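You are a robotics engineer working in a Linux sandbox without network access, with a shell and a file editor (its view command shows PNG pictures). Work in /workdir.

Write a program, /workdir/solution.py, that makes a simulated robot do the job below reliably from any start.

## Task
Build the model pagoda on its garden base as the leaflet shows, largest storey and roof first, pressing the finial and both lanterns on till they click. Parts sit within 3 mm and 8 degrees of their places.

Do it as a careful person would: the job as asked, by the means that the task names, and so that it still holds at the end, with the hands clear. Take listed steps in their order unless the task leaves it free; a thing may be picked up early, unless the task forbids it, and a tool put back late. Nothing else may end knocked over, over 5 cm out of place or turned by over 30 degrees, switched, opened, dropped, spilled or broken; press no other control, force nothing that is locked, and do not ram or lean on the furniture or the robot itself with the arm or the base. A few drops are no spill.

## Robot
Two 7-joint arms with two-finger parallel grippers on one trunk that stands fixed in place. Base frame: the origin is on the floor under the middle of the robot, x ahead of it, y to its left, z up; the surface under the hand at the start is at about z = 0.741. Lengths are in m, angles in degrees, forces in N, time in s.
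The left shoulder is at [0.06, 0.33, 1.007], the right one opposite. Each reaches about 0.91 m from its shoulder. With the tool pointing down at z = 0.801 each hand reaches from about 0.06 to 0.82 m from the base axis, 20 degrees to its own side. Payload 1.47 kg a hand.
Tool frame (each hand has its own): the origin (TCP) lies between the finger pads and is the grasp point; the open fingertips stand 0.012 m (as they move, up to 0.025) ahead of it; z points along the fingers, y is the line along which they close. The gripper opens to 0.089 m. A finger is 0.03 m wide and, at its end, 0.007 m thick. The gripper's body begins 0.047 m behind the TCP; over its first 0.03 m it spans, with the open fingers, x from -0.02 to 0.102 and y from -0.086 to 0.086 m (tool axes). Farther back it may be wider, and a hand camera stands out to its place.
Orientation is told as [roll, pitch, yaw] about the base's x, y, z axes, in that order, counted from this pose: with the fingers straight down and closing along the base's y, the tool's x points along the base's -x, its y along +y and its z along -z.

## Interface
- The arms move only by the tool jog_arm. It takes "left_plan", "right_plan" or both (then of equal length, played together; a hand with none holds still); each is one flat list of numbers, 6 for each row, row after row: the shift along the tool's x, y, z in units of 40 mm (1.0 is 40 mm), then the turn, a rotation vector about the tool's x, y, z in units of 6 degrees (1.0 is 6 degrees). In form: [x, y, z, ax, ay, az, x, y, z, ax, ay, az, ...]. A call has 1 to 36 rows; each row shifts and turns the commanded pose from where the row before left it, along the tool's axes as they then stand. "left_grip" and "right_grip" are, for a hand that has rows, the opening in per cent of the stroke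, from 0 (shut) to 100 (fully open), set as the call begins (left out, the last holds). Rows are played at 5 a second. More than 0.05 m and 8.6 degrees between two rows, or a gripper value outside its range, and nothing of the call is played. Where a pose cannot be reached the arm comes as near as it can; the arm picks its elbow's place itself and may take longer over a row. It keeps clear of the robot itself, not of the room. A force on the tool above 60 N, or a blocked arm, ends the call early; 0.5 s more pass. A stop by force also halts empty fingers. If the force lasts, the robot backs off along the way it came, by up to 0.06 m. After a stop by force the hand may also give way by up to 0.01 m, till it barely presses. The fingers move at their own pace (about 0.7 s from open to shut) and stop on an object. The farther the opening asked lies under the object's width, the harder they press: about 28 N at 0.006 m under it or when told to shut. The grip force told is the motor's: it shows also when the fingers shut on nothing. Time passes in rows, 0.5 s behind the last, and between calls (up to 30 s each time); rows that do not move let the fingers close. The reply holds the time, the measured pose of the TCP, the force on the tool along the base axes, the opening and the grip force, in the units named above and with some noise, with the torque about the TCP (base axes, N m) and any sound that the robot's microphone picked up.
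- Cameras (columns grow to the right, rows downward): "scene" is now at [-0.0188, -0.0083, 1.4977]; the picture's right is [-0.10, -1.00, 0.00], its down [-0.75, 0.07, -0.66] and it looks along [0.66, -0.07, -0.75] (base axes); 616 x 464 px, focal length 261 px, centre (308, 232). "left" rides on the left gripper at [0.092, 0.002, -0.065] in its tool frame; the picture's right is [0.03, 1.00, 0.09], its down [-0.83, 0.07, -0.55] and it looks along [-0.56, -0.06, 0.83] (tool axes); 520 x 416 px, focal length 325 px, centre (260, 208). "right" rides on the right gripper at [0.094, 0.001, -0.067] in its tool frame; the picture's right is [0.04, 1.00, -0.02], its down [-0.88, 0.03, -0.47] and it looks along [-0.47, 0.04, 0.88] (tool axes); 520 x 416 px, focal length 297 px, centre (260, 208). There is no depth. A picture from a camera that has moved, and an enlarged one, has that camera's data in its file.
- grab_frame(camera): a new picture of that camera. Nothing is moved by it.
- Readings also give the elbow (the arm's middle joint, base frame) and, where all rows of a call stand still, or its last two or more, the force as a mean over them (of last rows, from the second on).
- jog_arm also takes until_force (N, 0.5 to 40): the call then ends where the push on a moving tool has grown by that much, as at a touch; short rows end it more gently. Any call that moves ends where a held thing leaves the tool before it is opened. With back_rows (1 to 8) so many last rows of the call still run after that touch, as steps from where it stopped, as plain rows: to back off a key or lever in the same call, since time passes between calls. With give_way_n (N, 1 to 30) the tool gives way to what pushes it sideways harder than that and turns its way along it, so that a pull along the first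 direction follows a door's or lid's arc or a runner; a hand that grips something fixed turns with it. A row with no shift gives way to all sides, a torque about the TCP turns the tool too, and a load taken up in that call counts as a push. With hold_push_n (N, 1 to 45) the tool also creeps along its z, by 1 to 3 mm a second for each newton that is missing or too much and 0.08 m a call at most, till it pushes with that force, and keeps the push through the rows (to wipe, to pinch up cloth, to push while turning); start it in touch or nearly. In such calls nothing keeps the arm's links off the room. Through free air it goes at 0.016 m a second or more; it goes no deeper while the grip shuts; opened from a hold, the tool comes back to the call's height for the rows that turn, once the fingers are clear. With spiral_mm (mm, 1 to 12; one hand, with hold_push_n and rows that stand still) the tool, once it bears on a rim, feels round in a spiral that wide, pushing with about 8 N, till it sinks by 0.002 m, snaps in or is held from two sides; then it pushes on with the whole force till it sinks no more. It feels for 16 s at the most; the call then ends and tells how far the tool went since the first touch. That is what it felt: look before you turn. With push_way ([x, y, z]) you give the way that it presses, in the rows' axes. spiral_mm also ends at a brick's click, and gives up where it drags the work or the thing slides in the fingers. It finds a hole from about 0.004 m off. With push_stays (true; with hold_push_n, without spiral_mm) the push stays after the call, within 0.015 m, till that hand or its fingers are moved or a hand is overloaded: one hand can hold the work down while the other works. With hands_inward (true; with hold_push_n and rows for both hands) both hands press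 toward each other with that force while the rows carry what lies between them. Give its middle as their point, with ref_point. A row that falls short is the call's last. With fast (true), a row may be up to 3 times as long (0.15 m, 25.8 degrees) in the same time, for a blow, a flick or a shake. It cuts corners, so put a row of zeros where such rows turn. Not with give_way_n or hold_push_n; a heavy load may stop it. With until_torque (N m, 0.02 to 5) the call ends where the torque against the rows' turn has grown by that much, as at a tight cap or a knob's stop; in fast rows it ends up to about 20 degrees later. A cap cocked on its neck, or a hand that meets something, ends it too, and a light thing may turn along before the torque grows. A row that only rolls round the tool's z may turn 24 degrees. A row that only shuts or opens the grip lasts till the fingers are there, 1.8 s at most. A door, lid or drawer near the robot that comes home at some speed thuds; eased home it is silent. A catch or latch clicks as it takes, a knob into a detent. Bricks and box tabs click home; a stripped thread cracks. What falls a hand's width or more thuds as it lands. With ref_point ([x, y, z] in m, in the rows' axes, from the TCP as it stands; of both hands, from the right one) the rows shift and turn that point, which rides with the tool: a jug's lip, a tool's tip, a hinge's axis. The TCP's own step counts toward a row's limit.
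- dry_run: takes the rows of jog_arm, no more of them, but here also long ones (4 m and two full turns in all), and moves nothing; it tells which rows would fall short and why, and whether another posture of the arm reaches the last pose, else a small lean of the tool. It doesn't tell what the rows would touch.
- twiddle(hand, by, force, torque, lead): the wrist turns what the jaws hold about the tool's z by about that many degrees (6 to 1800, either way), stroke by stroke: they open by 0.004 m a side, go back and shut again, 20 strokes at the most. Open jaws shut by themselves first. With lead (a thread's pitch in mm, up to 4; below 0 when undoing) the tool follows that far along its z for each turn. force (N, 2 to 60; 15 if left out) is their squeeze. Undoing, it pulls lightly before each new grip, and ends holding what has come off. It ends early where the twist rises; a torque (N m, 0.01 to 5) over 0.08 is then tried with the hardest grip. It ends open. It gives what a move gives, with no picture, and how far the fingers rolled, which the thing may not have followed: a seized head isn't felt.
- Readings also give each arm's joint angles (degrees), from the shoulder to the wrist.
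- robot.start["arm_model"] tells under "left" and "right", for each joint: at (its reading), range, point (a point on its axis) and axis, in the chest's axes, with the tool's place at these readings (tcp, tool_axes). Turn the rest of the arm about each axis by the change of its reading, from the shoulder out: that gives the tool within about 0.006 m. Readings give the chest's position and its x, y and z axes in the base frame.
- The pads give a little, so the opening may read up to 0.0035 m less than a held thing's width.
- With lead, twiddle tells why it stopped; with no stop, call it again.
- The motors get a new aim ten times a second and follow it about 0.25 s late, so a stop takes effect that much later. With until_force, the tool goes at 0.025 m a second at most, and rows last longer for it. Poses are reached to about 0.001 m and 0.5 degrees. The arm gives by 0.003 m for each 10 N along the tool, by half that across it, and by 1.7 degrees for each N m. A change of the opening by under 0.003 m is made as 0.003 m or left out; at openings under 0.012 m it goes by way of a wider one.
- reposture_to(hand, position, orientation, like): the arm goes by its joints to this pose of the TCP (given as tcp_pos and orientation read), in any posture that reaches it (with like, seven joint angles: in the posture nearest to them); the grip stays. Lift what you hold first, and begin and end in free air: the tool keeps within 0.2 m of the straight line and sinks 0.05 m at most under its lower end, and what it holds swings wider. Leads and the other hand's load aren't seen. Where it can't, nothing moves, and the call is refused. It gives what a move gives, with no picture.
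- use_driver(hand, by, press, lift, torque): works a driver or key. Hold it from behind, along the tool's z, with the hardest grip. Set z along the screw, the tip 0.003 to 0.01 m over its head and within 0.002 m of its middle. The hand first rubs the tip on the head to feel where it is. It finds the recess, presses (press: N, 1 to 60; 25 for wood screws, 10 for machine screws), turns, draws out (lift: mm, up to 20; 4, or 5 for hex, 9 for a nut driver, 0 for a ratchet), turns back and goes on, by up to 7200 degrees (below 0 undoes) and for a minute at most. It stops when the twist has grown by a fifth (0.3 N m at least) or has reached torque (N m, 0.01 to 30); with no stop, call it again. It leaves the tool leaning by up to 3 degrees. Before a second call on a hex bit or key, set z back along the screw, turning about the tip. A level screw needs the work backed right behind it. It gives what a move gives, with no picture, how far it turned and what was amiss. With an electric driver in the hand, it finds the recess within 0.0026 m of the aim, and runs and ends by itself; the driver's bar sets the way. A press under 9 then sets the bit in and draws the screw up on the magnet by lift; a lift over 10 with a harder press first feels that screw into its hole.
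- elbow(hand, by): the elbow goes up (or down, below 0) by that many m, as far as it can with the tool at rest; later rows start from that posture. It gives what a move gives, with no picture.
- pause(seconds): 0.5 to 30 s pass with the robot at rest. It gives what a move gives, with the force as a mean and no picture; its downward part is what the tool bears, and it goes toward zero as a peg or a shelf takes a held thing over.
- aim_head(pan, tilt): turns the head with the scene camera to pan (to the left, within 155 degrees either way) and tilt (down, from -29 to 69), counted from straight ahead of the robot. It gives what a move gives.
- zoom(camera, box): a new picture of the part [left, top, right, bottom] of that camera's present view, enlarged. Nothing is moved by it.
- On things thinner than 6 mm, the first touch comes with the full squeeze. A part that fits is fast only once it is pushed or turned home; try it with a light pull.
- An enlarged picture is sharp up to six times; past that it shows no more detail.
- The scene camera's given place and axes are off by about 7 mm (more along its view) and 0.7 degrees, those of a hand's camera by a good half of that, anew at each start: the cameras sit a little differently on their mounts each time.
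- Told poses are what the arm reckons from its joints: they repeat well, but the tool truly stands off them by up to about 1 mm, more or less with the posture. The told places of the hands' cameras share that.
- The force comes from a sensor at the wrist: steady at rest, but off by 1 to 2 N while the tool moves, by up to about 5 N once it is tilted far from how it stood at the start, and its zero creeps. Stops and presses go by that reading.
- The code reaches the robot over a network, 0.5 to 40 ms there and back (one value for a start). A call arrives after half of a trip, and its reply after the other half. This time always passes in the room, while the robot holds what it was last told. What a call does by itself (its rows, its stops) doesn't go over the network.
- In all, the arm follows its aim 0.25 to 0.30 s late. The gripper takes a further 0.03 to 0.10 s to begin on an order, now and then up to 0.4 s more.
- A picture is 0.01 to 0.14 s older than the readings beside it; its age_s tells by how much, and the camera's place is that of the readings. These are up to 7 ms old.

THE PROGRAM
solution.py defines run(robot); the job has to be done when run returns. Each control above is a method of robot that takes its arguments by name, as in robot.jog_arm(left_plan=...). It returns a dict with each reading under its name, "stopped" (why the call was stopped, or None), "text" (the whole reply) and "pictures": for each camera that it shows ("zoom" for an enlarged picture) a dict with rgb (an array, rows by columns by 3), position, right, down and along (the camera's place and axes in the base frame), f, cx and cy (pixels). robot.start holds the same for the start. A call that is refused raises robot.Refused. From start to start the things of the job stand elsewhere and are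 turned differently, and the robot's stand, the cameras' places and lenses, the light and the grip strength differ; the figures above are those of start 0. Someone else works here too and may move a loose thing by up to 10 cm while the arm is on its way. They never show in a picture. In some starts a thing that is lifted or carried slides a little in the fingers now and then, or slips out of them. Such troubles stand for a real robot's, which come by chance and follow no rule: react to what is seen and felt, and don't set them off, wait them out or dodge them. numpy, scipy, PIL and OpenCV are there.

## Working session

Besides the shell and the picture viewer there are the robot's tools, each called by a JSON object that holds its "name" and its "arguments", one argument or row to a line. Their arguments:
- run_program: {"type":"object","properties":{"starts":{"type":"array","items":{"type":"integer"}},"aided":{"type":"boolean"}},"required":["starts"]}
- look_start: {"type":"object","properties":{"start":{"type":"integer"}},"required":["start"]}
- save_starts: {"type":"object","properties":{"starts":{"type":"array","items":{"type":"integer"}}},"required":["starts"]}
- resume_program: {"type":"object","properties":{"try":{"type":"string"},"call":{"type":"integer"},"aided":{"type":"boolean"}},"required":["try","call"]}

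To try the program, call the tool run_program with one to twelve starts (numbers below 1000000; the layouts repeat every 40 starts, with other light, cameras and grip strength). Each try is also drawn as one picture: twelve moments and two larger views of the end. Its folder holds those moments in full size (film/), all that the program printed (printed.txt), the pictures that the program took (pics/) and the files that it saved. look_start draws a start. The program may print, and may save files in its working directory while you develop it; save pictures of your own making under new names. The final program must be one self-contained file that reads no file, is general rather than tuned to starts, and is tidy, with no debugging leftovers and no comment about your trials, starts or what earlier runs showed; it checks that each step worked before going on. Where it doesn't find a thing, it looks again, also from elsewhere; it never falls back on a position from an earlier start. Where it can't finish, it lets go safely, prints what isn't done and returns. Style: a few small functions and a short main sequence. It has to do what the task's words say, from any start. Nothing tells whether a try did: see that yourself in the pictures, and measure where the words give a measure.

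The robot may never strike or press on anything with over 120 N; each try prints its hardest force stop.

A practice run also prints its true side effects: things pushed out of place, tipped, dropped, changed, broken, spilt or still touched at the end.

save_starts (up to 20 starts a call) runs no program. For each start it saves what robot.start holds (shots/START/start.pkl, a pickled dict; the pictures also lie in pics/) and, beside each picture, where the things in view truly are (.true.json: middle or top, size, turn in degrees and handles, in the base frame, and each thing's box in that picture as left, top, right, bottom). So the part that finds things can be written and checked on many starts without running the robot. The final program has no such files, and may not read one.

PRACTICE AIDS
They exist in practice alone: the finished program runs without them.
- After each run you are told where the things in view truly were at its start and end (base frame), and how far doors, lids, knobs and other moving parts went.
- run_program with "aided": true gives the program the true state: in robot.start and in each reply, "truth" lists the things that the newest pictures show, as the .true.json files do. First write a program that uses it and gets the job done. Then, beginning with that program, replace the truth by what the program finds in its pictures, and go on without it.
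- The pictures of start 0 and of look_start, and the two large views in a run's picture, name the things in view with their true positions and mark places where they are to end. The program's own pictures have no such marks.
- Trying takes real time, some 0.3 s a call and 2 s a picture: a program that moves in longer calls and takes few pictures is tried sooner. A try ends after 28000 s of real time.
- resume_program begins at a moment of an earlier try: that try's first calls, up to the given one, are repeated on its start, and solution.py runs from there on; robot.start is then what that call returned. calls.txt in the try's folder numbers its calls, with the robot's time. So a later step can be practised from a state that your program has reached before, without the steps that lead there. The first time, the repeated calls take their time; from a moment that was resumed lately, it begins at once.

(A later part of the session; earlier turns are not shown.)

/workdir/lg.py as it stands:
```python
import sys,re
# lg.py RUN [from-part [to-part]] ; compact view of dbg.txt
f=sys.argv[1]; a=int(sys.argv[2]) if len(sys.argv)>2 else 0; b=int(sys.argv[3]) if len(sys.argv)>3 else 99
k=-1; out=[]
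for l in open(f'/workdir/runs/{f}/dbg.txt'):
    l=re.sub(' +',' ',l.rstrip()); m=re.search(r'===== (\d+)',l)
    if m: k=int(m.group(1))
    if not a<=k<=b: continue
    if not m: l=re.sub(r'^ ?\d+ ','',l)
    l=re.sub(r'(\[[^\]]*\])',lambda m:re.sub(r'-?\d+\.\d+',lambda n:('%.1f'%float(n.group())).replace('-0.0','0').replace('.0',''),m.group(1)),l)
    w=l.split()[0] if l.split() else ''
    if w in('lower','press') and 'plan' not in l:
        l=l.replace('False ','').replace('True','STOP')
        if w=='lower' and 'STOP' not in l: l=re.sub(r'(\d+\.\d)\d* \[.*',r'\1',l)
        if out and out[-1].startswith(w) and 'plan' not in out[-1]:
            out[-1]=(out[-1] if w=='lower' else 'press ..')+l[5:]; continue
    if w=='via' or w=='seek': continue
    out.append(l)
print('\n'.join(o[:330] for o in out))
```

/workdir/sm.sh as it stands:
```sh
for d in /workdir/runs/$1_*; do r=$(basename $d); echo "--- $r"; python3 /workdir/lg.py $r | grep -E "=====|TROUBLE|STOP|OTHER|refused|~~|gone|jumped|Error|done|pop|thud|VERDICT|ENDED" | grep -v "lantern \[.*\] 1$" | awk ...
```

{"name": "run_program", "arguments": {
  "starts": [14,15,16,17,19,20,21,22,24,25,26,27],
  "aided": true
}}

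```text
start 14: the program ran to its end; ended at 118 s after 87 calls; force stops 0; side effects: none; picture: runs/033_start14/film.png
truly, at the start (base frame, m): pagoda storey middle [0.57, -0.292, 0.776], turned -86.0 degrees; pagoda roof middle [0.703, 0.151, 0.767], turned 79.0 degrees; pagoda storey middle [0.567, -0.215, 0.773], turned 44.0 degrees; pagoda roof middle [0.674, 0.034, 0.767], turned 81.0 degrees; pagoda storey middle [0.555, -0.454, 0.773], turned -86.0 degrees; pagoda roof middle [0.595, 0.211, 0.767], turned -180.0 degrees; pagoda storey middle [0.562, -0.375, 0.773], turned 77.0 degrees; pagoda roof middle [0.549, 0.091, 0.767], turned -37.0 degrees; pagoda storey middle [0.636, -0.247, 0.773], turned -116.0 degrees; pagoda roof middle [0.684, 0.268, 0.767], turned -78.0 degrees; spire block middle [0.652, -0.294, 0.763], turned -164.0 degrees; ringed spire middle [0.675, -0.213, 0.776], turned -174.0 degrees; stone stair middle [0.539, -0.136, 0.764], turned 107.0 degrees; spire finial middle [0.718, -0.551, 0.756], turned -157.0 degrees; stone lantern middle [0.693, -0.329, 0.775], turned -96.0 degrees; green craft board middle [0.636, -0.104, 0.767], turned -93.0 degrees
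truly, at the end (base frame, m): pagoda storey middle [0.57, -0.292, 0.776], turned -86.0 degrees; pagoda storey middle [0.567, -0.215, 0.773], turned 44.0 degrees; pagoda roof middle [0.674, 0.034, 0.767], turned 81.0 degrees; pagoda storey middle [0.555, -0.454, 0.773], turned -86.0 degrees; pagoda storey middle [0.562, -0.375, 0.773], turned 77.0 degrees; pagoda roof middle [0.549, 0.091, 0.767], turned -37.0 degrees; pagoda storey middle [0.636, -0.247, 0.773], turned -116.0 degrees; heart pillar middle [0.687, -0.468, 0.888], turned -82.0 degrees; spire block middle [0.652, -0.294, 0.763], turned -164.0 degrees; ringed spire middle [0.675, -0.213, 0.776], turned -174.0 degrees; stone stair middle [0.539, -0.136, 0.764], turned 107.0 degrees; stone lantern middle [0.693, -0.329, 0.775], turned -96.0 degrees; stone lantern middle [0.736, -0.493, 0.763], turned -74.0 degrees
truly, parts that move: wind-up radio crank turns from 0 (shut) to 360 (open) degrees: -0 at the start, -0 to -0 on the way, -0 at the end

start 15: the program ran to its end; ended at 1367 s after 1089 calls; force stops 0; side effects: none; picture: runs/033_start15/film.png
truly, at the start (base frame, m): pagoda storey middle [0.463, -0.338, 0.772], turned -102.0 degrees; pagoda roof middle [0.648, 0.092, 0.762], turned 84.0 degrees; pagoda storey middle [0.457, -0.507, 0.768], turned -172.0 degrees; pagoda roof middle [0.542, 0.168, 0.762], turned 81.0 degrees; pagoda storey middle [0.503, -0.271, 0.768], turned 68.0 degrees; pagoda roof middle [0.699, 0.204, 0.762], turned -99.0 degrees; pagoda storey middle [0.462, -0.403, 0.768], turned -86.0 degrees; pagoda roof middle [0.626, -0.028, 0.762], turned -110.0 degrees; pagoda storey middle [0.56, -0.266, 0.768], turned 73.0 degrees;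 pagoda roof middle [0.524, 0.031, 0.762], turned 37.0 degrees; heart pillar middle [0.578, -0.535, 0.884], turned 82.0 degrees; spire block middle [0.53, -0.357, 0.758], turned 75.0 degrees; ringed spire middle [0.444, -0.28, 0.772], turned -174.0 degrees; stone stair middle [0.539, -0.559, 0.759], turned 42.0 degrees; spire finial middle [0.515, -0.473, 0.764], turned -150.0 degrees; stone lantern middle [0.637, -0.384, 0.771], turned 65.0 degrees
truly, at the end (base frame, m): pagoda storey middle [0.61, -0.162, 0.796], turned -97.0 degrees; pagoda roof middle [0.609, -0.162, 0.82], turned 83.0 degrees; pagoda roof middle [0.609, -0.162, 0.857], turned -7.0 degrees; pagoda roof middle [0.61, -0.162, 0.894], turned -97.0 degrees; pagoda storey middle [0.61, -0.161, 0.911], turned -97.0 degrees; pagoda roof middle [0.609, -0.161, 0.931], turned 173.0 degrees; pagoda storey middle [0.61, -0.161, 0.948], turned 173.0 degrees; pagoda roof middle [0.61, -0.162, 0.968], turned -7.0 degrees; spire block middle [0.61, -0.161, 0.975], turned 83.0 degrees; ringed spire middle [0.609, -0.161, 1.0], turned -180.0 degrees; stone stair middle [0.563, -0.156, 0.769], turned -96.0 degrees; spire finial middle [0.609, -0.161, 1.034], turned -73.0 degrees; stone lantern middle [0.535, -0.105, 0.785], turned 88.0 degrees; stone lantern middle [0.523, -0.2, 0.785], turned 150.0 degrees; folded glasses middle [0.453, -0.652, 0.765], turned -12.0 degrees
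truly, parts that move: wind-up radio crank turns from 0 (shut) to 360 (open) degrees: -0 at the start, -0 to -0 on the way, -0 at the end

start 16: the program ran to its end; ended at 565 s after 476 calls; force stops 0; side effects: none; picture: runs/033_start16/film.png
truly, at the start (base frame, m): pagoda storey middle [0.592, -0.313, 0.769], turned -152.0 degrees; pagoda roof middle [0.767, 0.133, 0.76], turned 92.0 degrees; pagoda storey middle [0.588, -0.461, 0.766], turned 158.0 degrees; pagoda roof middle [0.656, 0.199, 0.76], turned 77.0 degrees; pagoda storey middle [0.589, -0.243, 0.766], turned -144.0 degrees; pagoda roof middle [0.76, 0.013, 0.76], turned 12.0 degrees; pagoda storey middle [0.569, -0.384, 0.766], turned -173.0 degrees; pagoda roof middle [0.802, 0.245, 0.76], turned 107.0 degrees; pagoda storey middle [0.648, -0.239, 0.766], turned -77.0 degrees; pagoda roof middle [0.624, 0.077, 0.76], turned -48.0 degrees; heart pillar middle [0.723, -0.508, 0.882], turned 156.0 degrees; spire block middle [0.672, -0.334, 0.755], turned 33.0 degrees; ringed spire middle [0.65, -0.496, 0.769], turned 98.0 degrees; stone stair middle [0.722, -0.223, 0.756], turned -80.0 degrees; spire finial middle [0.728, -0.461, 0.756], turned 27.0 degrees; stone lantern middle [0.715, -0.345, 0.768], turned -170.0 degrees
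truly, at the end (base frame, m): pagoda roof middle [0.767, 0.133, 0.76], turned 92.0 degrees; pagoda roof middle [0.656, 0.199, 0.76], turned 77.0 degrees; pagoda roof middle [0.76, 0.013, 0.76], turned 12.0 degrees; pagoda roof middle [0.802, 0.245, 0.76], turned 107.0 degrees; pagoda roof middle [0.624, 0.077, 0.76], turned -48.0 degrees

start 17: the program ran to its end; ended at 1330 s after 1113 calls; force stops 0; side effects: none; picture: runs/033_start17/film.png
truly, at the start (base frame, m): pagoda storey middle [0.49, -0.325, 0.761], turned -9.0 degrees; pagoda roof middle [0.569, 0.227, 0.751], turned 85.0 degrees; pagoda storey middle [0.508, -0.198, 0.757], turned -6.0 degrees; pagoda roof middle [0.659, 0.048, 0.751], turned 80.0 degrees; pagoda storey middle [0.508, -0.465, 0.757], turned 94.0 degrees; pagoda roof middle [0.683, 0.164, 0.751], turned -29.0 degrees; pagoda storey middle [0.48, -0.392, 0.757], turned 125.0 degrees; pagoda roof middle [0.563, 0.115, 0.751], turned 88.0 degrees; pagoda storey middle [0.59, -0.216, 0.757], turned 116.0 degrees; pagoda roof middle [0.743, 0.305, 0.751], turned -75.0 degrees; heart pillar middle [0.634, -0.499, 0.874], turned -121.0 degrees; spire block middle [0.571, -0.319, 0.747], turned -115.0 degrees; ringed spire middle [0.452, -0.422, 0.761], turned -135.0 degrees; stone stair middle [0.642, -0.408, 0.748], turned 108.0 degrees; spire finial middle [0.603, -0.465, 0.748], turned -23.0 degrees; stone lantern middle [0.626, -0.323, 0.751], turned -33.0 degrees
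truly, at the end (base frame, m): pagoda storey middle [0.64, -0.106, 0.786], turned -96.0 degrees; pagoda roof middle [0.64, -0.106, 0.809], turned 84.0 degrees; pagoda roof middle [0.641, -0.106, 0.847], turned 84.0 degrees; pagoda roof middle [0.642, -0.107, 0.884], turned -6.0 degrees; pagoda roof middle [0.641, -0.107, 0.922], turned 84.0 degrees; pagoda roof middle [0.642, -0.106, 0.959], turned -6.0 degrees; spire block middle [0.642, -0.106, 0.966], turned -96.0 degrees; ringed spire middle [0.642, -0.106, 0.992], turned -129.0 degrees; stone stair middle [0.593, -0.101, 0.758], turned -96.0 degrees; spire finial middle [0.642, -0.106, 1.026], turned -147.0 degrees; stone lantern middle [0.564, -0.049, 0.774], turned -179.0 degrees; stone lantern middle [0.553, -0.145, 0.774], turned -134.0 degrees
truly, parts that move: cells drawer slides from 0 (shut) to 95 (open) mm: 0 at the start, 0 to 0 on the way, 0 at the end; washers drawer slides from 0 (shut) to 95 (open) mm: 0 at the start, 0 to 0 on the way, 0 at the end; spares drawer slides from 0 (shut) to 95 (open) mm: 0 at the start, 0 to 0 on the way, 0 at the end; calculator clear button slides from 0 (shut) to 2 (open) mm: -0 at the start, -0 to -0 on the way, -0 at the end; calculator zero button slides from 0 (shut) to 2 (open) mm: -0 at the start, -0 to -0 on the way, -0 at the end; left pencil drawer slides from 0 (shut) to 300 (open) mm: 0 at the start, 0 to 0 on the way, 0 at the end; calculator equals button slides from 0 (shut) to 2 (open) mm: -0 at the start, -0 to -0 on the way, -0 at the end; wind-up radio crank turns from 0 (shut) to 360 (open) degrees: -0 at the start, -0 to -0 on the way, -0 at the end

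start 19: the program ran to its end; ended at 1649 s after 1371 calls; force stops 0; side effects: none; picture: runs/033_start19/film.png
truly, at the start (base frame, m): pagoda storey middle [0.577, -0.261, 0.763], turned -45.0 degrees; pagoda roof middle [0.657, 0.209, 0.753], turned 96.0 degrees; pagoda storey middle [0.553, -0.191, 0.759], turned 95.0 degrees; pagoda roof middle [0.537, 0.271, 0.753], turned 6.0 degrees; pagoda storey middle [0.601, -0.469, 0.759], turned 65.0 degrees; pagoda roof middle [0.556, 0.13, 0.753], turned 18.0 degrees; pagoda storey middle [0.583, -0.327, 0.759], turned 1.0 degrees; pagoda roof middle [0.685, 0.085, 0.753], turned 4.0 degrees; pagoda storey middle [0.632, -0.155, 0.759], turned 108.0 degrees; pagoda roof middle [0.676, 0.343, 0.753], turned -132.0 degrees; heart pillar middle [0.727, -0.459, 0.876], turned -126.0 degrees; spire block middle [0.652, -0.226, 0.749], turned 164.0 degrees; ringed spire middle [0.579, -0.387, 0.763], turned -31.0 degrees; stone stair middle [0.751, -0.237, 0.75], turned -50.0 degrees; spire finial middle [0.685, -0.421, 0.75], turned 166.0 degrees; stone lantern middle [0.71, -0.281, 0.762], turned -12.0 degrees
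truly, at the end (base frame, m): pagoda storey middle [0.675, -0.046, 0.788], turned -86.0 degrees; pagoda roof middle [0.675, -0.046, 0.811], turned 94.0 degrees; pagoda roof middle [0.675, -0.046, 0.849], turned 4.0 degrees; pagoda roof middle [0.675, -0.046, 0.886], turned 4.0 degrees; pagoda storey middle [0.675, -0.046, 0.904], turned 4.0 degrees; pagoda roof middle [0.675, -0.045, 0.924], turned 4.0 degrees; pagoda roof middle [0.675, -0.046, 0.961], turned -87.0 degrees; spire block middle [0.675, -0.045, 0.968], turned -176.0 degrees; ringed spire middle [0.675, -0.045, 0.993], turned 10.0 degrees; stone stair middle [0.627, -0.049, 0.76], turned -86.0 degrees; spire finial middle [0.675, -0.046, 1.028], turned -179.0 degrees; stone lantern middle [0.59, -0.004, 0.776], turned 27.0 degrees; stone lantern middle [0.596, -0.1, 0.776], turned -124.0 degrees
truly, parts that move: wind-up radio crank turns from 0 (shut) to 360 (open) degrees: -0 at the start, -0 to -0 on the way, -0 at the end

start 20: the program ran to its end; ended at 1239 s after 961 calls; force stops 0; side effects: none; picture: runs/033_start20/film.png
truly, at the start (base frame, m): pagoda storey middle [0.469, -0.456, 0.764], turned 45.0 degrees; pagoda roof middle [0.486, 0.218, 0.755], turned 84.0 degrees; pagoda storey middle [0.459, -0.322, 0.761], turned -173.0 degrees; pagoda roof middle [0.482, 0.107, 0.755], turned 175.0 degrees; pagoda storey middle [0.456, -0.236, 0.761], turned -152.0 degrees; pagoda roof middle [0.593, 0.141, 0.755], turned 176.0 degrees; pagoda storey middle [0.448, -0.38, 0.761], turned -84.0 degrees; pagoda roof middle [0.593, 0.023, 0.755], turned 79.0 degrees; pagoda storey middle [0.565, -0.216, 0.761], turned -47.0 degrees; pagoda roof middle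 [0.645, 0.303, 0.755], turned 163.0 degrees; heart pillar middle [0.606, -0.489, 0.874], turned 40.0 degrees; spire block middle [0.526, -0.311, 0.751], turned -2.0 degrees; ringed spire middle [0.671, -0.094, 0.756], turned 70.0 degrees; stone stair middle [0.617, -0.558, 0.744], turned -80.0 degrees; spire finial middle [0.523, -0.411, 0.757], turned 105.0 degrees; stone lantern middle [0.616, -0.308, 0.763], turned 2.0 degrees
truly, at the end (base frame, m): pagoda roof middle [0.579, -0.108, 0.811], turned 89.0 degrees; pagoda roof middle [0.579, -0.108, 0.847], turned 89.0 degrees; pagoda roof middle [0.579, -0.109, 0.884], turned 179.0 degrees; pagoda storey middle [0.579, -0.109, 0.901], turned -91.0 degrees; pagoda roof middle [0.579, -0.109, 0.92], turned 89.0 degrees; pagoda storey middle [0.579, -0.109, 0.937], turned -1.0 degrees; pagoda roof middle [0.579, -0.109, 0.957], turned -91.0 degrees; heart pillar middle [0.58, -0.108, 0.887], turned 76.0 degrees; spire block middle [0.579, -0.109, 0.964], turned 1.0 degrees; ringed spire middle [0.671, -0.094, 0.756], turned 70.0 degrees; spire finial middle [0.523, -0.411, 0.757], turned 105.0 degrees; washers drawer middle [0.52, -0.811, 1.081], slid to 0.0 (shut 0.0, open 0.095); cells drawer middle [0.52, -0.811, 1.14], slid to 0.0 (shut 0.0, open 0.095); spares drawer middle [0.52, -0.811, 1.022], slid to 0.0 (shut 0.0, open 0.095)
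truly, parts that move: washers drawer slides from 0 (shut) to 95 (open) mm: 0 at the start, 0 to 0 on the way, 0 at the end; cells drawer slides from 0 (shut) to 95 (open) mm: 0 at the start, 0 to 0 on the way, 0 at the end; spares drawer slides from 0 (shut) to 95 (open) mm: 0 at the start, 0 to 0 on the way, 0 at the end

start 21: the program ran to its end; ended at 1330 s after 1111 calls; force stops 0; side effects: none; picture: runs/033_start21/film.png
truly, at the start (base frame, m): pagoda storey middle [0.532, -0.164, 0.763], turned 51.0 degrees; pagoda roof middle [0.517, 0.246, 0.753], turned 95.0 degrees; pagoda storey middle [0.569, -0.336, 0.759], turned -14.0 degrees; pagoda roof middle [0.635, 0.323, 0.753], turned -94.0 degrees; pagoda storey middle [0.515, -0.091, 0.759], turned -7.0 degrees; pagoda roof middle [0.508, 0.391, 0.753], turned -93.0 degrees; pagoda storey middle [0.555, -0.233, 0.759], turned -64.0 degrees; pagoda roof middle [0.639, 0.195, 0.753], turned 148.0 degrees; pagoda storey middle [0.586, -0.068, 0.759], turned 172.0 degrees; pagoda roof middle [0.627, 0.428, 0.753], turned -11.0 degrees; heart pillar middle [0.704, -0.335, 0.877], turned -170.0 degrees; spire block middle [0.617, -0.126, 0.749], turned -24.0 degrees; ringed spire middle [0.524, -0.284, 0.763], turned 103.0 degrees; stone stair middle [0.63, -0.264, 0.75], turned 8.0 degrees; spire finial middle [0.644, -0.34, 0.75], turned -52.0 degrees; stone lantern middle [0.692, -0.188, 0.762], turned -101.0 degrees
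truly, at the end (base frame, m): pagoda storey middle [0.639, 0.056, 0.788], turned 94.0 degrees; pagoda roof middle [0.639, 0.056, 0.811], turned 94.0 degrees; pagoda roof middle [0.639, 0.056, 0.849], turned -86.0 degrees; pagoda roof middle [0.639, 0.056, 0.887], turned -86.0 degrees; pagoda roof middle [0.639, 0.056, 0.925], turned -176.0 degrees; pagoda roof middle [0.639, 0.056, 0.963], turned 4.0 degrees; spire block middle [0.639, 0.055, 0.97], turned -86.0 degrees; ringed spire middle [0.64, 0.055, 0.995], turned 125.0 degrees; stone stair middle [0.591, 0.052, 0.76], turned -86.0 degrees; spire finial middle [0.639, 0.055, 1.029], turned -137.0 degrees; stone lantern middle [0.552, 0.098, 0.776], turned -89.0 degrees; stone lantern middle [0.56, 0.001, 0.776], turned 132.0 degrees; washers drawer middle [0.646, -0.65, 1.079], slid to 0.0 (shut 0.0, open 0.095); cells drawer middle [0.646, -0.65, 1.138], slid to 0.0 (shut 0.0, open 0.095); spares drawer middle [0.646, -0.65, 1.02], slid to 0.0 (shut 0.0, open 0.095)
truly, parts that move: washers drawer slides from 0 (shut) to 95 (open) mm: 0 at the start, 0 to 0 on the way, 0 at the end; cells drawer slides from 0 (shut) to 95 (open) mm: 0 at the start, 0 to 0 on the way, 0 at the end; spares drawer slides from 0 (shut) to 95 (open) mm: 0 at the start, 0 to 0 on the way, 0 at the end; wind-up radio crank turns from 0 (shut) to 360 (open) degrees: -0 at the start, -0 to -0 on the way, -0 at the end; wind-up radio mode switch slides from 0 (shut) to 16 (open) mm: 0 at the start, 0 to 0 on the way, 0 at the end

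start 22: the program ran to its end; ended at 1494 s after 1355 calls; force stops 0; side effects: none; picture: runs/033_start22/film.png
truly, at the start (base frame, m): pagoda storey middle [0.529, -0.184, 0.762], turned -141.0 degrees; pagoda roof middle [0.509, 0.363, 0.752], turned 99.0 degrees; pagoda storey middle [0.541, -0.354, 0.758], turned 43.0 degrees; pagoda roof middle [0.635, 0.297, 0.752], turned -170.0 degrees; pagoda storey middle [0.537, -0.101, 0.758], turned -40.0 degrees; pagoda roof middle [0.649, 0.177, 0.752], turned 72.0 degrees; pagoda storey middle [0.543, -0.278, 0.758], turned 95.0 degrees; pagoda roof middle [0.506, 0.222, 0.752], turned -4.0 degrees; pagoda storey middle [0.613, -0.099, 0.758], turned 108.0 degrees; pagoda roof middle [0.614, 0.445, 0.752], turned -114.0 degrees; heart pillar middle [0.69, -0.4, 0.878], turned 80.0 degrees; spire block middle [0.613, -0.194, 0.748], turned 21.0 degrees; stone stair middle [0.687, -0.246, 0.749], turned -151.0 degrees; spire finial middle [0.685, -0.425, 0.741], turned -143.0 degrees; stone lantern middle [0.697, -0.205, 0.761], turned -116.0 degrees; stone lantern middle [0.662, -0.293, 0.751], turned -31.0 degrees
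truly, at the end (base frame, m): pagoda storey middle [0.635, 0.027, 0.787], turned -177.0 degrees; pagoda roof middle [0.634, 0.027, 0.812], turned 93.0 degrees; pagoda roof middle [0.633, 0.027, 0.85], turned -177.0 degrees; pagoda roof middle [0.633, 0.028, 0.889], turned 93.0 degrees; pagoda roof middle [0.633, 0.027, 0.927], turned 4.0 degrees; pagoda roof middle [0.633, 0.027, 0.966], turned -86.0 degrees; spire block middle [0.634, 0.027, 0.973], turned 4.0 degrees; ringed spire middle [0.634, 0.027, 0.999], turned 23.0 degrees; stone stair middle [0.585, 0.023, 0.759], turned -87.0 degrees; spire finial middle [0.634, 0.027, 1.034], turned 167.0 degrees; stone lantern middle [0.547, 0.071, 0.775], turned -90.0 degrees; stone lantern middle [0.553, -0.028, 0.775], turned -123.0 degrees; cells drawer middle [0.629, -0.679, 1.136], slid to 0.0 (shut 0.0, open 0.095); washers drawer middle [0.629, -0.679, 1.077], slid to 0.0 (shut 0.0, open 0.095); spares drawer middle [0.629, -0.679, 1.018], slid to 0.0 (shut 0.0, open 0.095)
truly, parts that move: cells drawer slides from 0 (shut) to 95 (open) mm: 0 at the start, 0 to 0 on the way, 0 at the end; wind-up radio crank turns from 0 (shut) to 360 (open) degrees: -0 at the start, -0 to -0 on the way, -0 at the end; wind-up radio mode switch slides from 0 (shut) to 16 (open) mm: 0 at the start, 0 to 0 on the way, 0 at the end; calculator clear button slides from 0 (shut) to 2 (open) mm: -0 at the start, -0 to -0 on the way, -0 at the end; calculator equals button slides from 0 (shut) to 2 (open) mm: -0 at the start, -0 to -0 on the way, -0 at the end; calculator zero button slides from 0 (shut) to 2 (open) mm: -0 at the start, -0 to -0 on the way, -0 at the end; calculator plus button slides from 0 (shut) to 2 (open) mm: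 -0 at the start, -0 to -0 on the way, -0 at the end; corks drawer slides from 0 (shut) to 95 (open) mm: 0 at the start, 0 to 0 on the way, 0 at the end

start 24: the program ran to its end; ended at 1424 s after 1160 calls; force stops 0; side effects: none; picture: runs/033_start24/film.png
truly, at the start (base frame, m): pagoda storey middle [0.547, -0.144, 0.771], turned 3.0 degrees; pagoda roof middle [0.546, 0.367, 0.762], turned -178.0 degrees; pagoda storey middle [0.571, -0.317, 0.767], turned 56.0 degrees; pagoda roof middle [0.667, 0.301, 0.762], turned 15.0 degrees; pagoda storey middle [0.52, -0.072, 0.767], turned -9.0 degrees; pagoda roof middle [0.547, 0.256, 0.762], turned 1.0 degrees; pagoda storey middle [0.53, -0.23, 0.767], turned -59.0 degrees; pagoda roof middle [0.707, 0.423, 0.763], turned -134.0 degrees; pagoda storey middle [0.619, -0.053, 0.767], turned 13.0 degrees; pagoda roof middle [0.667, 0.198, 0.762], turned 17.0 degrees; heart pillar middle [0.678, -0.318, 0.879], turned 21.0 degrees; spire block middle [0.595, -0.139, 0.758], turned 92.0 degrees; ringed spire middle [0.71, -0.385, 0.763], turned 95.0 degrees; stone stair middle [0.628, -0.296, 0.758], turned -177.0 degrees; spire finial middle [0.74, -0.307, 0.751], turned 37.0 degrees; stone lantern middle [0.671, -0.164, 0.77], turned -141.0 degrees
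truly, at the end (base frame, m): pagoda storey middle [0.646, 0.057, 0.795], turned -1.0 degrees; pagoda roof middle [0.645, 0.057, 0.817], turned 179.0 degrees; pagoda roof middle [0.646, 0.058, 0.853], turned -1.0 degrees; pagoda roof middle [0.646, 0.057, 0.889], turned 0.0 degrees; pagoda storey middle [0.646, 0.058, 0.905], turned -1.0 degrees; pagoda roof middle [0.646, 0.058, 0.924], turned 179.0 degrees; pagoda roof middle [0.646, 0.057, 0.96], turned -1.0 degrees; spire block middle [0.646, 0.057, 0.967], turned 179.0 degrees; ringed spire middle [0.646, 0.057, 0.991], turned 139.0 degrees; stone stair middle [0.599, 0.057, 0.768], turned -90.0 degrees; spire finial middle [0.646, 0.057, 1.024], turned 56.0 degrees; stone lantern middle [0.567, 0.103, 0.783], turned -133.0 degrees; stone lantern middle [0.566, 0.011, 0.783], turned 99.0 degrees
truly, parts that move: right pencil drawer slides from 0 (shut) to 300 (open) mm: 0 at the start, 0 to 0 on the way, 0 at the end; calculator plus button slides from 0 (shut) to 2 (open) mm: -0 at the start, -0 to -0 on the way, -0 at the end; washers drawer slides from 0 (shut) to 95 (open) mm: 0 at the start, 0 to 0 on the way, 0 at the end; cells drawer slides from 0 (shut) to 95 (open) mm: 0 at the start, 0 to 0 on the way, 0 at the end; fuses drawer slides from 0 (shut) to 95 (open) mm: 0 at the start, 0 to 0 on the way, 0 at the end; wind-up radio crank turns from 0 (shut) to 360 (open) degrees: -0 at the start, -0 to -0 on the way, -0 at the end; calculator clear button slides from 0 (shut) to 2 (open) mm: -0 at the start, -0 to -0 on the way, -0 at the end; left pencil drawer slides from 0 (shut) to 300 (open) mm: 0 at the start, 0 to 0 on the way, 0 at the end

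start 25: the program ran to its end; ended at 761 s after 598 calls; force stops 0; side effects: none; picture: runs/033_start25/film.png
truly, at the start (base frame, m): pagoda storey middle [0.513, -0.474, 0.774], turned 134.0 degrees; pagoda roof middle [0.684, 0.095, 0.765], turned 85.0 degrees; pagoda storey middle [0.533, -0.335, 0.771], turned 152.0 degrees; pagoda roof middle [0.703, -0.022, 0.765], turned -10.0 degrees; pagoda storey middle [0.531, -0.267, 0.771], turned -97.0 degrees; pagoda roof middle [0.555, 0.18, 0.765], turned 82.0 degrees; pagoda storey middle [0.521, -0.393, 0.771], turned -40.0 degrees; pagoda roof middle [0.544, 0.056, 0.765], turned 130.0 degrees; pagoda storey middle [0.598, -0.272, 0.771], turned -162.0 degrees; pagoda roof middle [0.759, 0.272, 0.763], turned 75.0 degrees; spire block middle [0.613, -0.352, 0.761], turned 50.0 degrees; ringed spire middle [0.736, -0.263, 0.767], turned -180.0 degrees; stone stair middle [0.679, -0.265, 0.762], turned 51.0 degrees; spire finial middle [0.627, -0.531, 0.762], turned -17.0 degrees; stone lantern middle [0.656, -0.363, 0.774], turned -48.0 degrees; stone lantern middle [0.684, -0.512, 0.765], turned -151.0 degrees
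truly, at the end (base frame, m): pagoda roof middle [0.684, 0.095, 0.765], turned 85.0 degrees; pagoda roof middle [0.703, -0.022, 0.765], turned -10.0 degrees; pagoda roof middle [0.555, 0.18, 0.765], turned 82.0 degrees; pagoda roof middle [0.544, 0.056, 0.765], turned 130.0 degrees; pagoda roof middle [0.759, 0.272, 0.763], turned 75.0 degrees; stone lantern middle [0.591, -0.093, 0.787], turned -18.0 degrees
truly, parts that move: wind-up radio crank turns from 0 (shut) to 360 (open) degrees: -0 at the start, -0 to -0 on the way, -0 at the end; left pencil drawer slides from 0 (shut) to 300 (open) mm: 0 at the start, 0 to 0 on the way, 0 at the end; calculator clear button slides from 0 (shut) to 2 (open) mm: -0 at the start, -0 to -0 on the way, -0 at the end

start 26: the program ran to its end; ended at 647 s after 562 calls; force stops 0; side effects: none; picture: runs/033_start26/film.png
truly, at the start (base frame, m): pagoda storey middle [0.566, -0.366, 0.765], turned -6.0 degrees; pagoda roof middle [0.752, 0.113, 0.756], turned 70.0 degrees; pagoda storey middle [0.603, -0.499, 0.761], turned -166.0 degrees; pagoda roof middle [0.646, 0.18, 0.756], turned 69.0 degrees; pagoda storey middle [0.597, -0.257, 0.761], turned 69.0 degrees; pagoda roof middle [0.739, -0.015, 0.756], turned -18.0 degrees; pagoda storey middle [0.553, -0.44, 0.761], turned -18.0 degrees; pagoda roof middle [0.605, 0.045, 0.756], turned -56.0 degrees; pagoda storey middle [0.656, -0.27, 0.761], turned 160.0 degrees; pagoda roof middle [0.771, 0.224, 0.756], turned -8.0 degrees; spire block middle [0.651, -0.364, 0.751], turned 179.0 degrees; ringed spire middle [0.712, -0.487, 0.765], turned 174.0 degrees; stone stair middle [0.548, -0.263, 0.752], turned 75.0 degrees; stone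 lantern middle [0.73, -0.362, 0.764], turned -147.0 degrees; stone lantern middle [0.673, -0.526, 0.755], turned 120.0 degrees; green craft board middle [0.672, -0.149, 0.756], turned -96.0 degrees
truly, at the end (base frame, m): pagoda roof middle [0.752, 0.113, 0.756], turned 70.0 degrees; pagoda roof middle [0.646, 0.18, 0.756], turned 69.0 degrees; pagoda roof middle [0.739, -0.015, 0.756], turned -18.0 degrees; pagoda roof middle [0.605, 0.045, 0.756], turned -56.0 degrees; pagoda roof middle [0.771, 0.224, 0.756], turned -8.0 degrees

start 27: the program ran to its end; ended at 1346 s after 1091 calls; force stops 0; side effects: none; picture: runs/033_start27/film.png
truly, at the start (base frame, m): pagoda storey middle [0.477, -0.137, 0.76], turned -20.0 degrees; pagoda roof middle [0.568, 0.346, 0.751], turned 95.0 degrees; pagoda storey middle [0.489, -0.28, 0.757], turned -55.0 degrees; pagoda roof middle [0.423, 0.415, 0.751], turned -93.0 degrees; pagoda storey middle [0.469, -0.048, 0.757], turned 63.0 degrees; pagoda roof middle [0.576, 0.226, 0.751], turned 11.0 degrees; pagoda storey middle [0.476, -0.208, 0.757], turned 62.0 degrees; pagoda roof middle [0.467, 0.28, 0.751], turned 13.0 degrees; pagoda storey middle [0.538, -0.062, 0.757], turned -41.0 degrees; pagoda roof middle [0.605, 0.464, 0.751], turned -173.0 degrees; heart pillar middle [0.657, -0.308, 0.876], turned 87.0 degrees; spire block middle [0.566, -0.101, 0.747], turned -95.0 degrees; ringed spire middle [0.587, -0.323, 0.76], turned -79.0 degrees; stone stair middle [0.576, -0.163, 0.748], turned -179.0 degrees; spire finial middle [0.558, -0.254, 0.753], turned -88.0 degrees; stone lantern middle [0.631, -0.117, 0.76], turned 119.0 degrees
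truly, at the end (base frame, m): pagoda storey middle [0.476, -0.208, 0.757], turned 62.0 degrees; pagoda roof middle [0.466, 0.279, 0.751], turned 11.0 degrees; pagoda roof middle [0.605, 0.464, 0.751], turned -173.0 degrees; wind-up radio crank middle [0.551, 0.587, 0.832], turned to -0.0 degrees (shut 0.0, open 360.0); wind-up radio mode switch middle [0.515, 0.593, 0.764], slid to 0.0 (shut 0.0, open 0.016); folded glasses middle [0.572, -0.539, 0.753], turned -15.0 degrees; wind-up radio middle [0.547, 0.619, 0.775], turned -82.0 degrees; bunch of keys middle [0.419, 0.645, 0.736], turned -2.0 degrees
truly, parts that move: cells drawer slides from 0 (shut) to 95 (open) mm: 0 at the start, 0 to 0 on the way, 0 at the end; spares drawer slides from 0 (shut) to 95 (open) mm: 0 at the start, 0 to 0 on the way, 0 at the end; wind-up radio crank turns from 0 (shut) to 360 (open) degrees: -0 at the start, -0 to -0 on the way, -0 at the end; wind-up radio mode switch slides from 0 (shut) to 16 (open) mm: 0 at the start, 0 to 0 on the way, 0 at the end
```

```bash
cd /workdir; N=14 W=130 sh sm.sh 033 | grep -v "lower" | head -150
```

```text
--- 033_start14
--- 033_start15
[2 stair call] OTHER POSTURE [-40.7 -1.6 -3.8 151.5 36.5 28.6 -43.7] [-73.7 1.7 4.5 139.6 60.6 74.7 -80.9] [-52.3 1.7 -17 139.5 60
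[3 storey 1] gone storey 4
[7 storey 3] OTHER POSTURE [16.3 -2.9 -3.4 145.6 -16.8 -23.8 -41.8] [27.7 6.8 -6.4 152.8 -23.4 -61.4 -51.2] [130.4 -68.8 -80.8 153
[8 roof 3] OTHER POSTURE [25.4 -4.1 -13.4 145.3 -17 -23.7 1.9] [25.1 4.7 -6.8 151.7 -27.6 -58.9 11.4] [55 6.3 -37.8 151.3 -28.9 -6
[9 storey 4] OTHER POSTURE [19.6 -8.2 -6.8 145.1 -17.5 -18.7 -41.2] [27.9 -0.4 -7.5 152.1 -26.4 -54 -47.7] [129.1 -69.1 -72.2 150.
[11 storey 5] OTHER POSTURE [24.3 7.4 5.4 135.8 2.2 -24 -50.8] [42.4 19.8 0 139.7 0.6 -59.5 -60.2] [83.7 27.6 -47.8 139.4 -6.3 -60
[13 pillar call] OTHER POSTURE [25.6 7.2 1.7 136.1 -0.2 -24.2 42.1] [39.5 19.3 0.1 140.2 -2.6 -59.5 60.9] [83.7 28.6 -51.4 139.5 -
[14 spire block] OTHER POSTURE [27.1 -2.2 1.9 135.6 0 -13.8 -48.2] [42.4 7.3 0 139.5 0.8 -46.8 -60.4] [-19 17.9 69.8 138.7 14.1 -4
[15 ringed spire] OTHER POSTURE [27 -2.3 0 135.9 -1.3 -14 42.8] [39.4 7.3 0 140 -3.3 -47.4 61.8] [91.9 13.1 -58 139.5 -12.1 -48.7 
[16 finial call] jumped [0.3 0.5]
~~ 1077 jog_arm spire finial [ 0. 0. -2.] 1
VERDICT [0.7 0.3 -0.6 0 -0.4] worst [1 0.6 2.7 0 1] unseen []
done 1366.600 calls 1089 built 17
--- 033_start16
[4 roof 1] TROUBLE there is no room to grip the roof 1
      5 TROUBLE there is no room to grip the roof 1
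ENDED there is no room to grip the roof 1
VERDICT [0.1 0 1 0 -0.4] worst [0.4 0.4 0.5 0 0.4] unseen [4 6 8 10 12 14 15 16]
done 564.800 calls 476 built 4
--- 033_start17
[1 right lantern] refused right <532.4 -154.7 921.9 y24.1 t130.2> [12.4 18.7 -4.9 119.7 -20.8 26.2 -19.9] [14.5 0.1 -0.1 154.5 -17
[7 storey 3] OTHER POSTURE [25.2 8.7 5.6 143.3 7.5 -33 -51.9] [43.8 21.3 -0.1 149.6 7.2 -71 -61.1] [99.9 40.9 -64.3 150.1 -1.7 -69
[9 storey 4] OTHER POSTURE [25.4 2.1 5.4 143.8 8.1 -26.3 -51.8] [44.1 13.1 0 150.8 7.8 -64.1 -62.2] [95.1 21.9 -56.4 151.1 0.5 -63
[11 storey 5] OTHER POSTURE [28.1 -3.7 2.6 144.3 7.8 -21.5 -52.1] [44.2 5.3 0.2 151.1 8.8 -56.7 -63.6] [-23.1 16.8 73.7 149.9 17.7
[12 roof 5] ~~ 758 reposture_to pagoda roof [ -2. -11. 0.] 1
TROUBLE the roof 5 is no longer where it was
[16 finial call] ~~ 1100 jog_arm spire finial [ 1. 0. -2.] 1
~~ 1101 jog_arm pagoda storey [1. 2. 0.] ringed spire [1. 2. 0.] spire finial [0. 2. 1.] 3
VERDICT [1.6 -0.2 -1 0 0] worst [1 1 1.9 0 0] unseen []
done 1330.000 calls 1113 built 17
--- 033_start19
[2 stair call] TROUBLE the stair cannot be lined up with its place
TROUBLE the stair does not go in
TROUBLE the fingers met something on their way to the stair
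~~ 511 pause stone stair [13. 9. 0.] 1
TROUBLE the stair is no longer where it was
~~ 580 jog_arm stone stair [17. -1. 0.] 1
[5 storey 2] OTHER POSTURE [9.3 -6.3 -3.1 154.3 -16.2 -29.3 -43.8] [21.5 1.9 -8.7 164.2 -20.1 -67 -54.9] [116.1 -66.2 -80.3 164.5 
[9 storey 4] OTHER POSTURE [21.8 3.3 5.8 145.9 7.8 -29.9 -50.8] [40.1 14.6 0 153.1 9.3 -67.8 -62] [97.3 28.1 -63.8 153.7 0.1 -65.7
[12 roof 5] OTHER POSTURE [8.7 -11.6 -1 153.4 -7.3 -22.5 43.4] [14.4 -4.6 -1 162.8 -13.2 -58.7 64.9] [113 -56.9 -74.5 160.7 25.3 -
[13 pillar call] OTHER POSTURE [8.9 6 9.3 138.2 -1.2 -25 41.1] [27 18.2 0.1 142.8 -4.8 -61 61.6] [70.6 26.4 -49.7 142 -11.7 -63.3 
~~ 1188 jog_arm pagoda storey [2. 0. 0.] pagoda roof [2. 0. 0.] 2
--- 033_start20
[2 stair call] OTHER POSTURE [-49.2 3.6 22.9 132.4 24.6 8.8 -5.2] [-77.3 -1.4 48.1 112.5 47.5 38.4 -67.7] [-51.3 -1 22.4 112.5 46.
[7 storey 3] OTHER POSTURE [15.7 -5.8 -5.8 153.2 -19.4 -29.2 -43] [25.6 2.6 -8.2 162.9 -24.5 -66.9 -53.6] [120.8 -68.8 -78.8 164.1
[9 storey 4] OTHER POSTURE [17.2 -13 -7.8 153 -20.9 -21.8 -41] [26.4 -6.6 -10 162.7 -27.6 -58 -50.1] [-4.1 -6.9 19.4 162.3 -29.5 -
[15 ringed spire] TROUBLE there is no room to grip the ringed spire
      5 TROUBLE there is no room to grip the ringed spire
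ENDED there is no room to grip the ringed spire
VERDICT [-0.6 -0.7 0.5 0 0.4] worst [1.3 1.3 0.6 0 2] unseen [1 15 16]
done 1238.600 calls 961 built 15
--- 033_start21
[0 left lantern] TROUBLE the left lantern is no longer where it was
[1 right lantern] refused left <539.7 9.9 923.0 y-26.0 t130.0> [58.5 53.4 -12.5 64.9 -27.5 44.5 -107.8] [51 12 -7.9 137.5 35.6 -21
[4 roof 1] OTHER POSTURE [15.4 -7.9 -5.8 159.6 -2.9 8.2 2] [38.4 1.6 -5.8 147.6 -32.8 40.8 45] [20.8 1.7 11.7 147.6 -33.6 40.8 45.
[9 storey 4] OTHER POSTURE [-1.8 -11.3 -8.2 154.8 -27.3 -26.1 4.1] [3 -4.3 -12.2 165.2 -38.1 -64 11.1] [-61.9 -6.4 51.5 164.4 -39.
[12 roof 5] OTHER POSTURE [17.8 0 3.8 143.5 -0.7 -24.4 -49] [31.9 10.1 0 150 -2.2 -60.1 -59.2] [84 16.6 -56.7 149.7 -8.5 -60.4 -43
[13 pillar call] ~~ 912 jog_arm pagoda storey [-1. 2. 0.] pagoda roof [0. 2. 0.] 2
~~ 914 jog_arm pagoda roof [ 1. -2. 0.] 1
[15 ringed spire] ~~ 1032 jog_arm spire block [ 1. -2. 0.] 1
[16 finial call] ~~ 1097 jog_arm spire finial [ 0. 0. -2.] 1
VERDICT [0.9 0.4 -0.5 0 -0.3] worst [1 1 1.9 0 0.3] unseen []
done 1329.600 calls 1111 built 17
--- 033_start22
[5 storey 2] OTHER POSTURE [32.5 -0.2 -2.8 156.6 -3.4 -36.3 1.8] [-9.9 0.3 2.2 146.1 34.4 20.3 -66] [11.7 0.4 -19.5 145.9 34.6 20.
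[12 roof 5] OTHER POSTURE [-13.3 27.2 1.8 103.6 -1.2 49.4 -124.6] [2.9 30.8 0 72.8 0 76.6 -50.9] [-8.7 27.6 0.7 96.7 0 55.4 -107.8
TROUBLE the left arm did not get where it should: stopped (left hand): the held thing left the tool; the commanded pose is now the
[13 pillar call] jumped [0.3 0.5]
jumped [0.3 0.4]
[16 finial call] TROUBLE the fingers met something on their way to the finial
TROUBLE the fingers met something on their way to the finial
jumped [0.3 0.5]
~~ 1341 jog_arm spire finial [ 0. 1. -2.] 1
VERDICT [0.3 0.1 0.6 0 0] worst [1.1 1.2 3.1 0 0.8] unseen []
done 1494.200 calls 1355 built 17
--- 033_start24
[9 storey 4] OTHER POSTURE [10.6 -6.5 -9.1 148.6 -21.8 -24.1 -41.9] [14.5 2 -8.7 157.1 -31.3 -61.9 -48.8] [112.4 -72.6 -74.7 158.6
[12 roof 5] OTHER POSTURE [16.1 -5.1 -9 142.4 -14.8 -19.2 1.7] [19.2 3.9 -7 148.2 -26.2 -54.5 12.6] [68.4 7.5 -58.3 147.4 -28.8 -5
jumped [0.5 0.5]
[14 spire block] OTHER POSTURE [16.9 -3.6 4.5 143.1 -0.4 -19.5 -48.2] [32.4 5.7 0 149.8 -1.3 -55.5 -59.4] [100.8 73.2 -100.9 143.4
[16 finial call] TROUBLE the fingers met something on their way to the finial
~~ 1132 jog_arm spire finial [ 2. -1. 0.] 1
~~ 1146 jog_arm spire finial [ 1. 0. -2.] 1
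~~ 1147 jog_arm spire finial [-2. 1. 1.] 1
VERDICT [1.3 1 -0.4 0 -0.4] worst [1.3 1 2.5 0 1] unseen []
done 1423.900 calls 1160 built 17
--- 033_start25
[1 right lantern] TROUBLE the fingers do not hold the right lantern as they should
refused right <674.3 -142.2 911.4 y-20.3 t142.9> [22.9 -2.4 -6.9 145.5 80 -24.5 -54.7] [10.7 23.7 0 103.9 49.5 38.2 -7.2] repostur
[3 storey 1] OTHER POSTURE [-17 -7.5 -0.8 155 0.3 12.6 -0.6] [-41 1.4 2.4 144 31 42.4 -41.2] [-22.1 1.3 -16.4 144.2 31.9 42.4 -41.
[4 roof 1] TROUBLE there is no room to grip the roof 1
      5 TROUBLE there is no room to grip the roof 1
ENDED there is no room to grip the roof 1
VERDICT [0.5 -0.3 0.6 0 0] worst [0.5 0.6 0.7 0 0.5] unseen [4 6 8 10 12 14 15 16]
done 761.000 calls 598 built 4
--- 033_start26
[0 left lantern] TROUBLE the left lantern is no longer where it was
[1 right lantern] gone finial
[4 roof 1] TROUBLE there is no room to grip the roof 1
      5 TROUBLE there is no room to grip the roof 1
ENDED there is no room to grip the roof 1
VERDICT [-0.7 0 -0.1 0 -0.1] worst [0.8 0.2 0.6 0 0.1] unseen [4 6 8 10 12 14 15 16]
done 646.500 calls 562 built 4
--- 033_start27
[3 storey 1] jumped [0.3 0.6]
[6 roof 2] OTHER POSTURE [-12.1 -4.5 -1.2 147.9 0.1 36.5 -16.5] [25.2 21.3 0 92.8 -0.1 65.9 31.6] [-4.4 3.8 4.3 130.2 0.8 45.8 -1.
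TROUBLE the left arm did not get where it should: stopped (left hand): the held thing left the tool; the commanded pose is now the
TROUBLE the fingers do not hold the roof 2 as they should
TROUBLE unbuilt storey 2
[5 storey 2] TROUBLE the storey 2 is not to be found
      5 TROUBLE the storey 2 is not to be found
ENDED the storey 2 is not to be found
VERDICT [-0.5 0.4 1.7 0 0] worst [1.2 7 3.4 12 1.6] unseen [3 8 10 12 14 15 16]
done 1346.200 calls 1091 built 5
```

```bash
cd /workdir && cut -c1-220 runs/033_start14/dbg.txt | tail -14; python3 lg.py 033_start16 4 4 | head -8 | cut -c1-160;  python3 lg.py 033_start25 4 4 | head -8 | cut -c1-160; python3 lg.py 033_start26 4 4 | head -4 | cut -c1-160
```

```text
  42 base left <573.7 -72.5 878.7 y86.5 t140.0> [77.50 33.50 -39.30 107.20 -27.80 21.80 155.90] 0.454 <674.4 -107.2 754.1 y-2.8 t0.6>
  57 base left <651.5 -50.9 861.1 y-75.8 t140.0> [11.10 39.80 20.90 92.30 37.80 28.40 -81.80] 0.455 <679.0 -105.7 754.1 y-3.0 t0.2>
  69 base left <536.3 -155.4 893.8 y-55.0 t120.0> [72.00 35.60 -18.80 97.50 -73.10 42.70 78.90] 0.489 <678.6 -102.3 755.9 y-2.8 t0.3>
  81 base left <581.3 4.0 893.3 y23.4 t120.0> [27.50 26.00 1.50 134.20 -8.70 -40.20 42.80] 0.557 <677.7 -106.0 752.3 y-3.1 t0.2>
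  95 base right <642.9 -132.8 878.1 y140.9 t160.0> [8.00 24.30 8.10 105.10 17.70 37.90 -137.90] 0.382 <676.5 -106.2 753.8 y-2.3 t0.1>
 108 base right <619.3 -98.7 873.9 y-100.3 t160.0> [32.70 23.00 -7.40 107.60 -19.20 37.00 140.10] 0.485 <679.6 -104.1 752.2 y-2.3 t0.1>
 121 base right <520.7 -136.0 892.3 y79.5 t120.0> [25.60 14.30 0.10 157.50 5.90 -51.70 -40.80] 0.427 <680.4 -105.8 751.6 y-2.4 t0.4>
 130 base right <535.5 -191.7 882.9 y-38.9 t120.0> [9.40 16.30 2.10 157.80 -9.40 -54.10 40.40] 0.514 <680.0 -102.2 752.5 y-2.5 t0.5>
 140 base right <674.5 -102.8 882.8 y60.3 t180.0> [20.40 41.50 -0.10 71.40 0.00 67.10 -40.00] 0.492 <674.2 -108.1 751.7 y-2.2 t0.2>
 143 calib 0.996 <676.6 -106.2 757.0 y-2.9 t0.0> [0.61 -1.45 3.75 -2.92 0.27 -6.72 2.74 0.66 -2.22 4.52 -0.32 -1.41 1.64 -0.31 -5.34 -1.72 -3.20 10.29] [0.25 0.15 0.20 0.16 0.24 0.19] [0.87 0.88 0.86 0.88 0.85 0.88 0.85 
 144 refused left <531.4 73.8 1018.0 y-2.9 t140.0> [-12.20 -32.20 -0.50 123.40 -0.40 89.00 -12.70] [30.15 -8.14 1.67 130.94 -42.13 27.31 61.88] reposture_to was refused: it found no way there; nothing moved
 151 OTHER POSTURE [-12.20 -32.20 -0.50 123.40 -0.40 89.00 -12.70] [30.15 -8.14 1.67 130.94 -42.13 27.31 61.88] [-10.10 -11.20 40.40 132.30 -29.10 23.40 52.70]
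 151 ENDED the left arm did not get where it should: None
 157 done 118.200 calls 87 built 0
 739 ===== 4 roof 1 call 360 t 429.500
inspect roof 1 0.607 <766.8 132.5 749.3 y2.4 t0.1>
plan roof 1 inf [2.9 inf] [inf 1.9]
trial 0.431 room 4.155 52.370
trial 0.251 room 3.867 52.330
rescue [inf inf inf]
TROUBLE there is no room to grip the roof 1
base 0.446 [-0.2 0.1 0 0 0 0.1]
1181 ===== 4 roof 1 call 501 t 647.000
inspect roof 1 0.684 <683.3 95.4 755.6 y84.8 t0.1>
plan roof 1 inf [1.7 inf] [inf 1.7]
trial 0.340 room 4.127 50.949
trial 0.356 room 3.963 50.890
trial 0.208 room 4.005 36.840
rescue [inf inf inf]
TROUBLE there is no room to grip the roof 1
 870 ===== 4 roof 1 call 451 t 506.800
inspect roof 1 0.628 <752.3 113.1 745.7 y70.3 t0.1>
plan roof 1 inf [2.9 inf] [inf 1.4]
trial 0.468 room 4.409 53.107
```

```bash
cd /workdir && python3 lg.py 033_start27 6 6 | grep -v "presence\|^base" | cut -c1-190 | head -40
```

```text
 891 ===== 6 roof 2 call 428 t 527.700
inspect roof 2 0.746 <422.4 414.6 740.3 y86.7 t0.1>
plan roof 2 1.750 [1.7 inf] [1.7 1.7]
move roof 2 left 1.750 tool <0.0 -0.0 37.1 y-90.0 t180.0> to <581.1 85.5 836.8 y96.2 t0.0>
hover 0.487 <422.0 414.9 739.7 y86.6 t0.1> <422.3 414.5 811.0 y-3.2 t179.9>
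down [-0.1 0.4 -0.2 0.4 -0.8 -2.9]
gripped 48.433 48.300 21.7000 [-0.2 -0.2 0.5]
!! 448 reposture_to [] stopped (left hand): the held thing left the tool; the commanded pose is now the measured one
OTHER POSTURE [-12.1 -4.5 -1.2 147.9 0.1 36.5 -16.5] [25.2 21.3 0 92.8 -0.1 65.9 31.6] [-4.4 3.8 4.3 130.2 0.8 45.8 -1.9]
mishap the left arm did not get where it should: stopped (left hand): the held thing left the tool; the commanded pose is now the measured one 42.200 <509.9 325.6 830.2 y88.4 t0.7>
TROUBLE the left arm did not get where it should: stopped (left hand): the held thing left the tool; the commanded pose is now the measured one
survey [roof 2] missing []
inspect roof 2 0.523 <479.3 372.7 740.4 y0.3 t0.2>
plan roof 2 1.691 [1.7 inf] [1.7 1.7]
move roof 2 left 1.691 tool <0.0 0.0 37.1 y0.0 t180.0> to <581.1 85.5 836.8 y6.2 t0.0>
hover 0.502 <479.1 373.1 739.8 y0.2 t0.2> <479.5 372.7 811.2 y0.3 t180.0>
down [0.2 -0.1 0 2.7 -0.6 -1.2]
gripped 48.433 48.300 21.4000 [0.2 -0.1 0.3]
!! 508 reposture_to [] stopped (left hand): the held thing left the tool; the commanded pose is now the measured one
mishap the fingers do not hold the roof 2 as they should 39.400 <581.1 86.1 867.3 y6.1 t0.1>
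TROUBLE the fingers do not hold the roof 2 as they should
inspect storey 2 0.215 <579.4 86.1 811.1 y7.0 t0.1>
TROUBLE unbuilt storey 2
inspect stair 0.503 <531.6 81.9 749.4 y5.4 t1.5>
inspect right lantern 0.467 <501.9 29.4 753.3 y-120.3 t0.1>
inspect left lantern 0.522 <492.3 127.4 753.7 y-135.0 t0.2>
```

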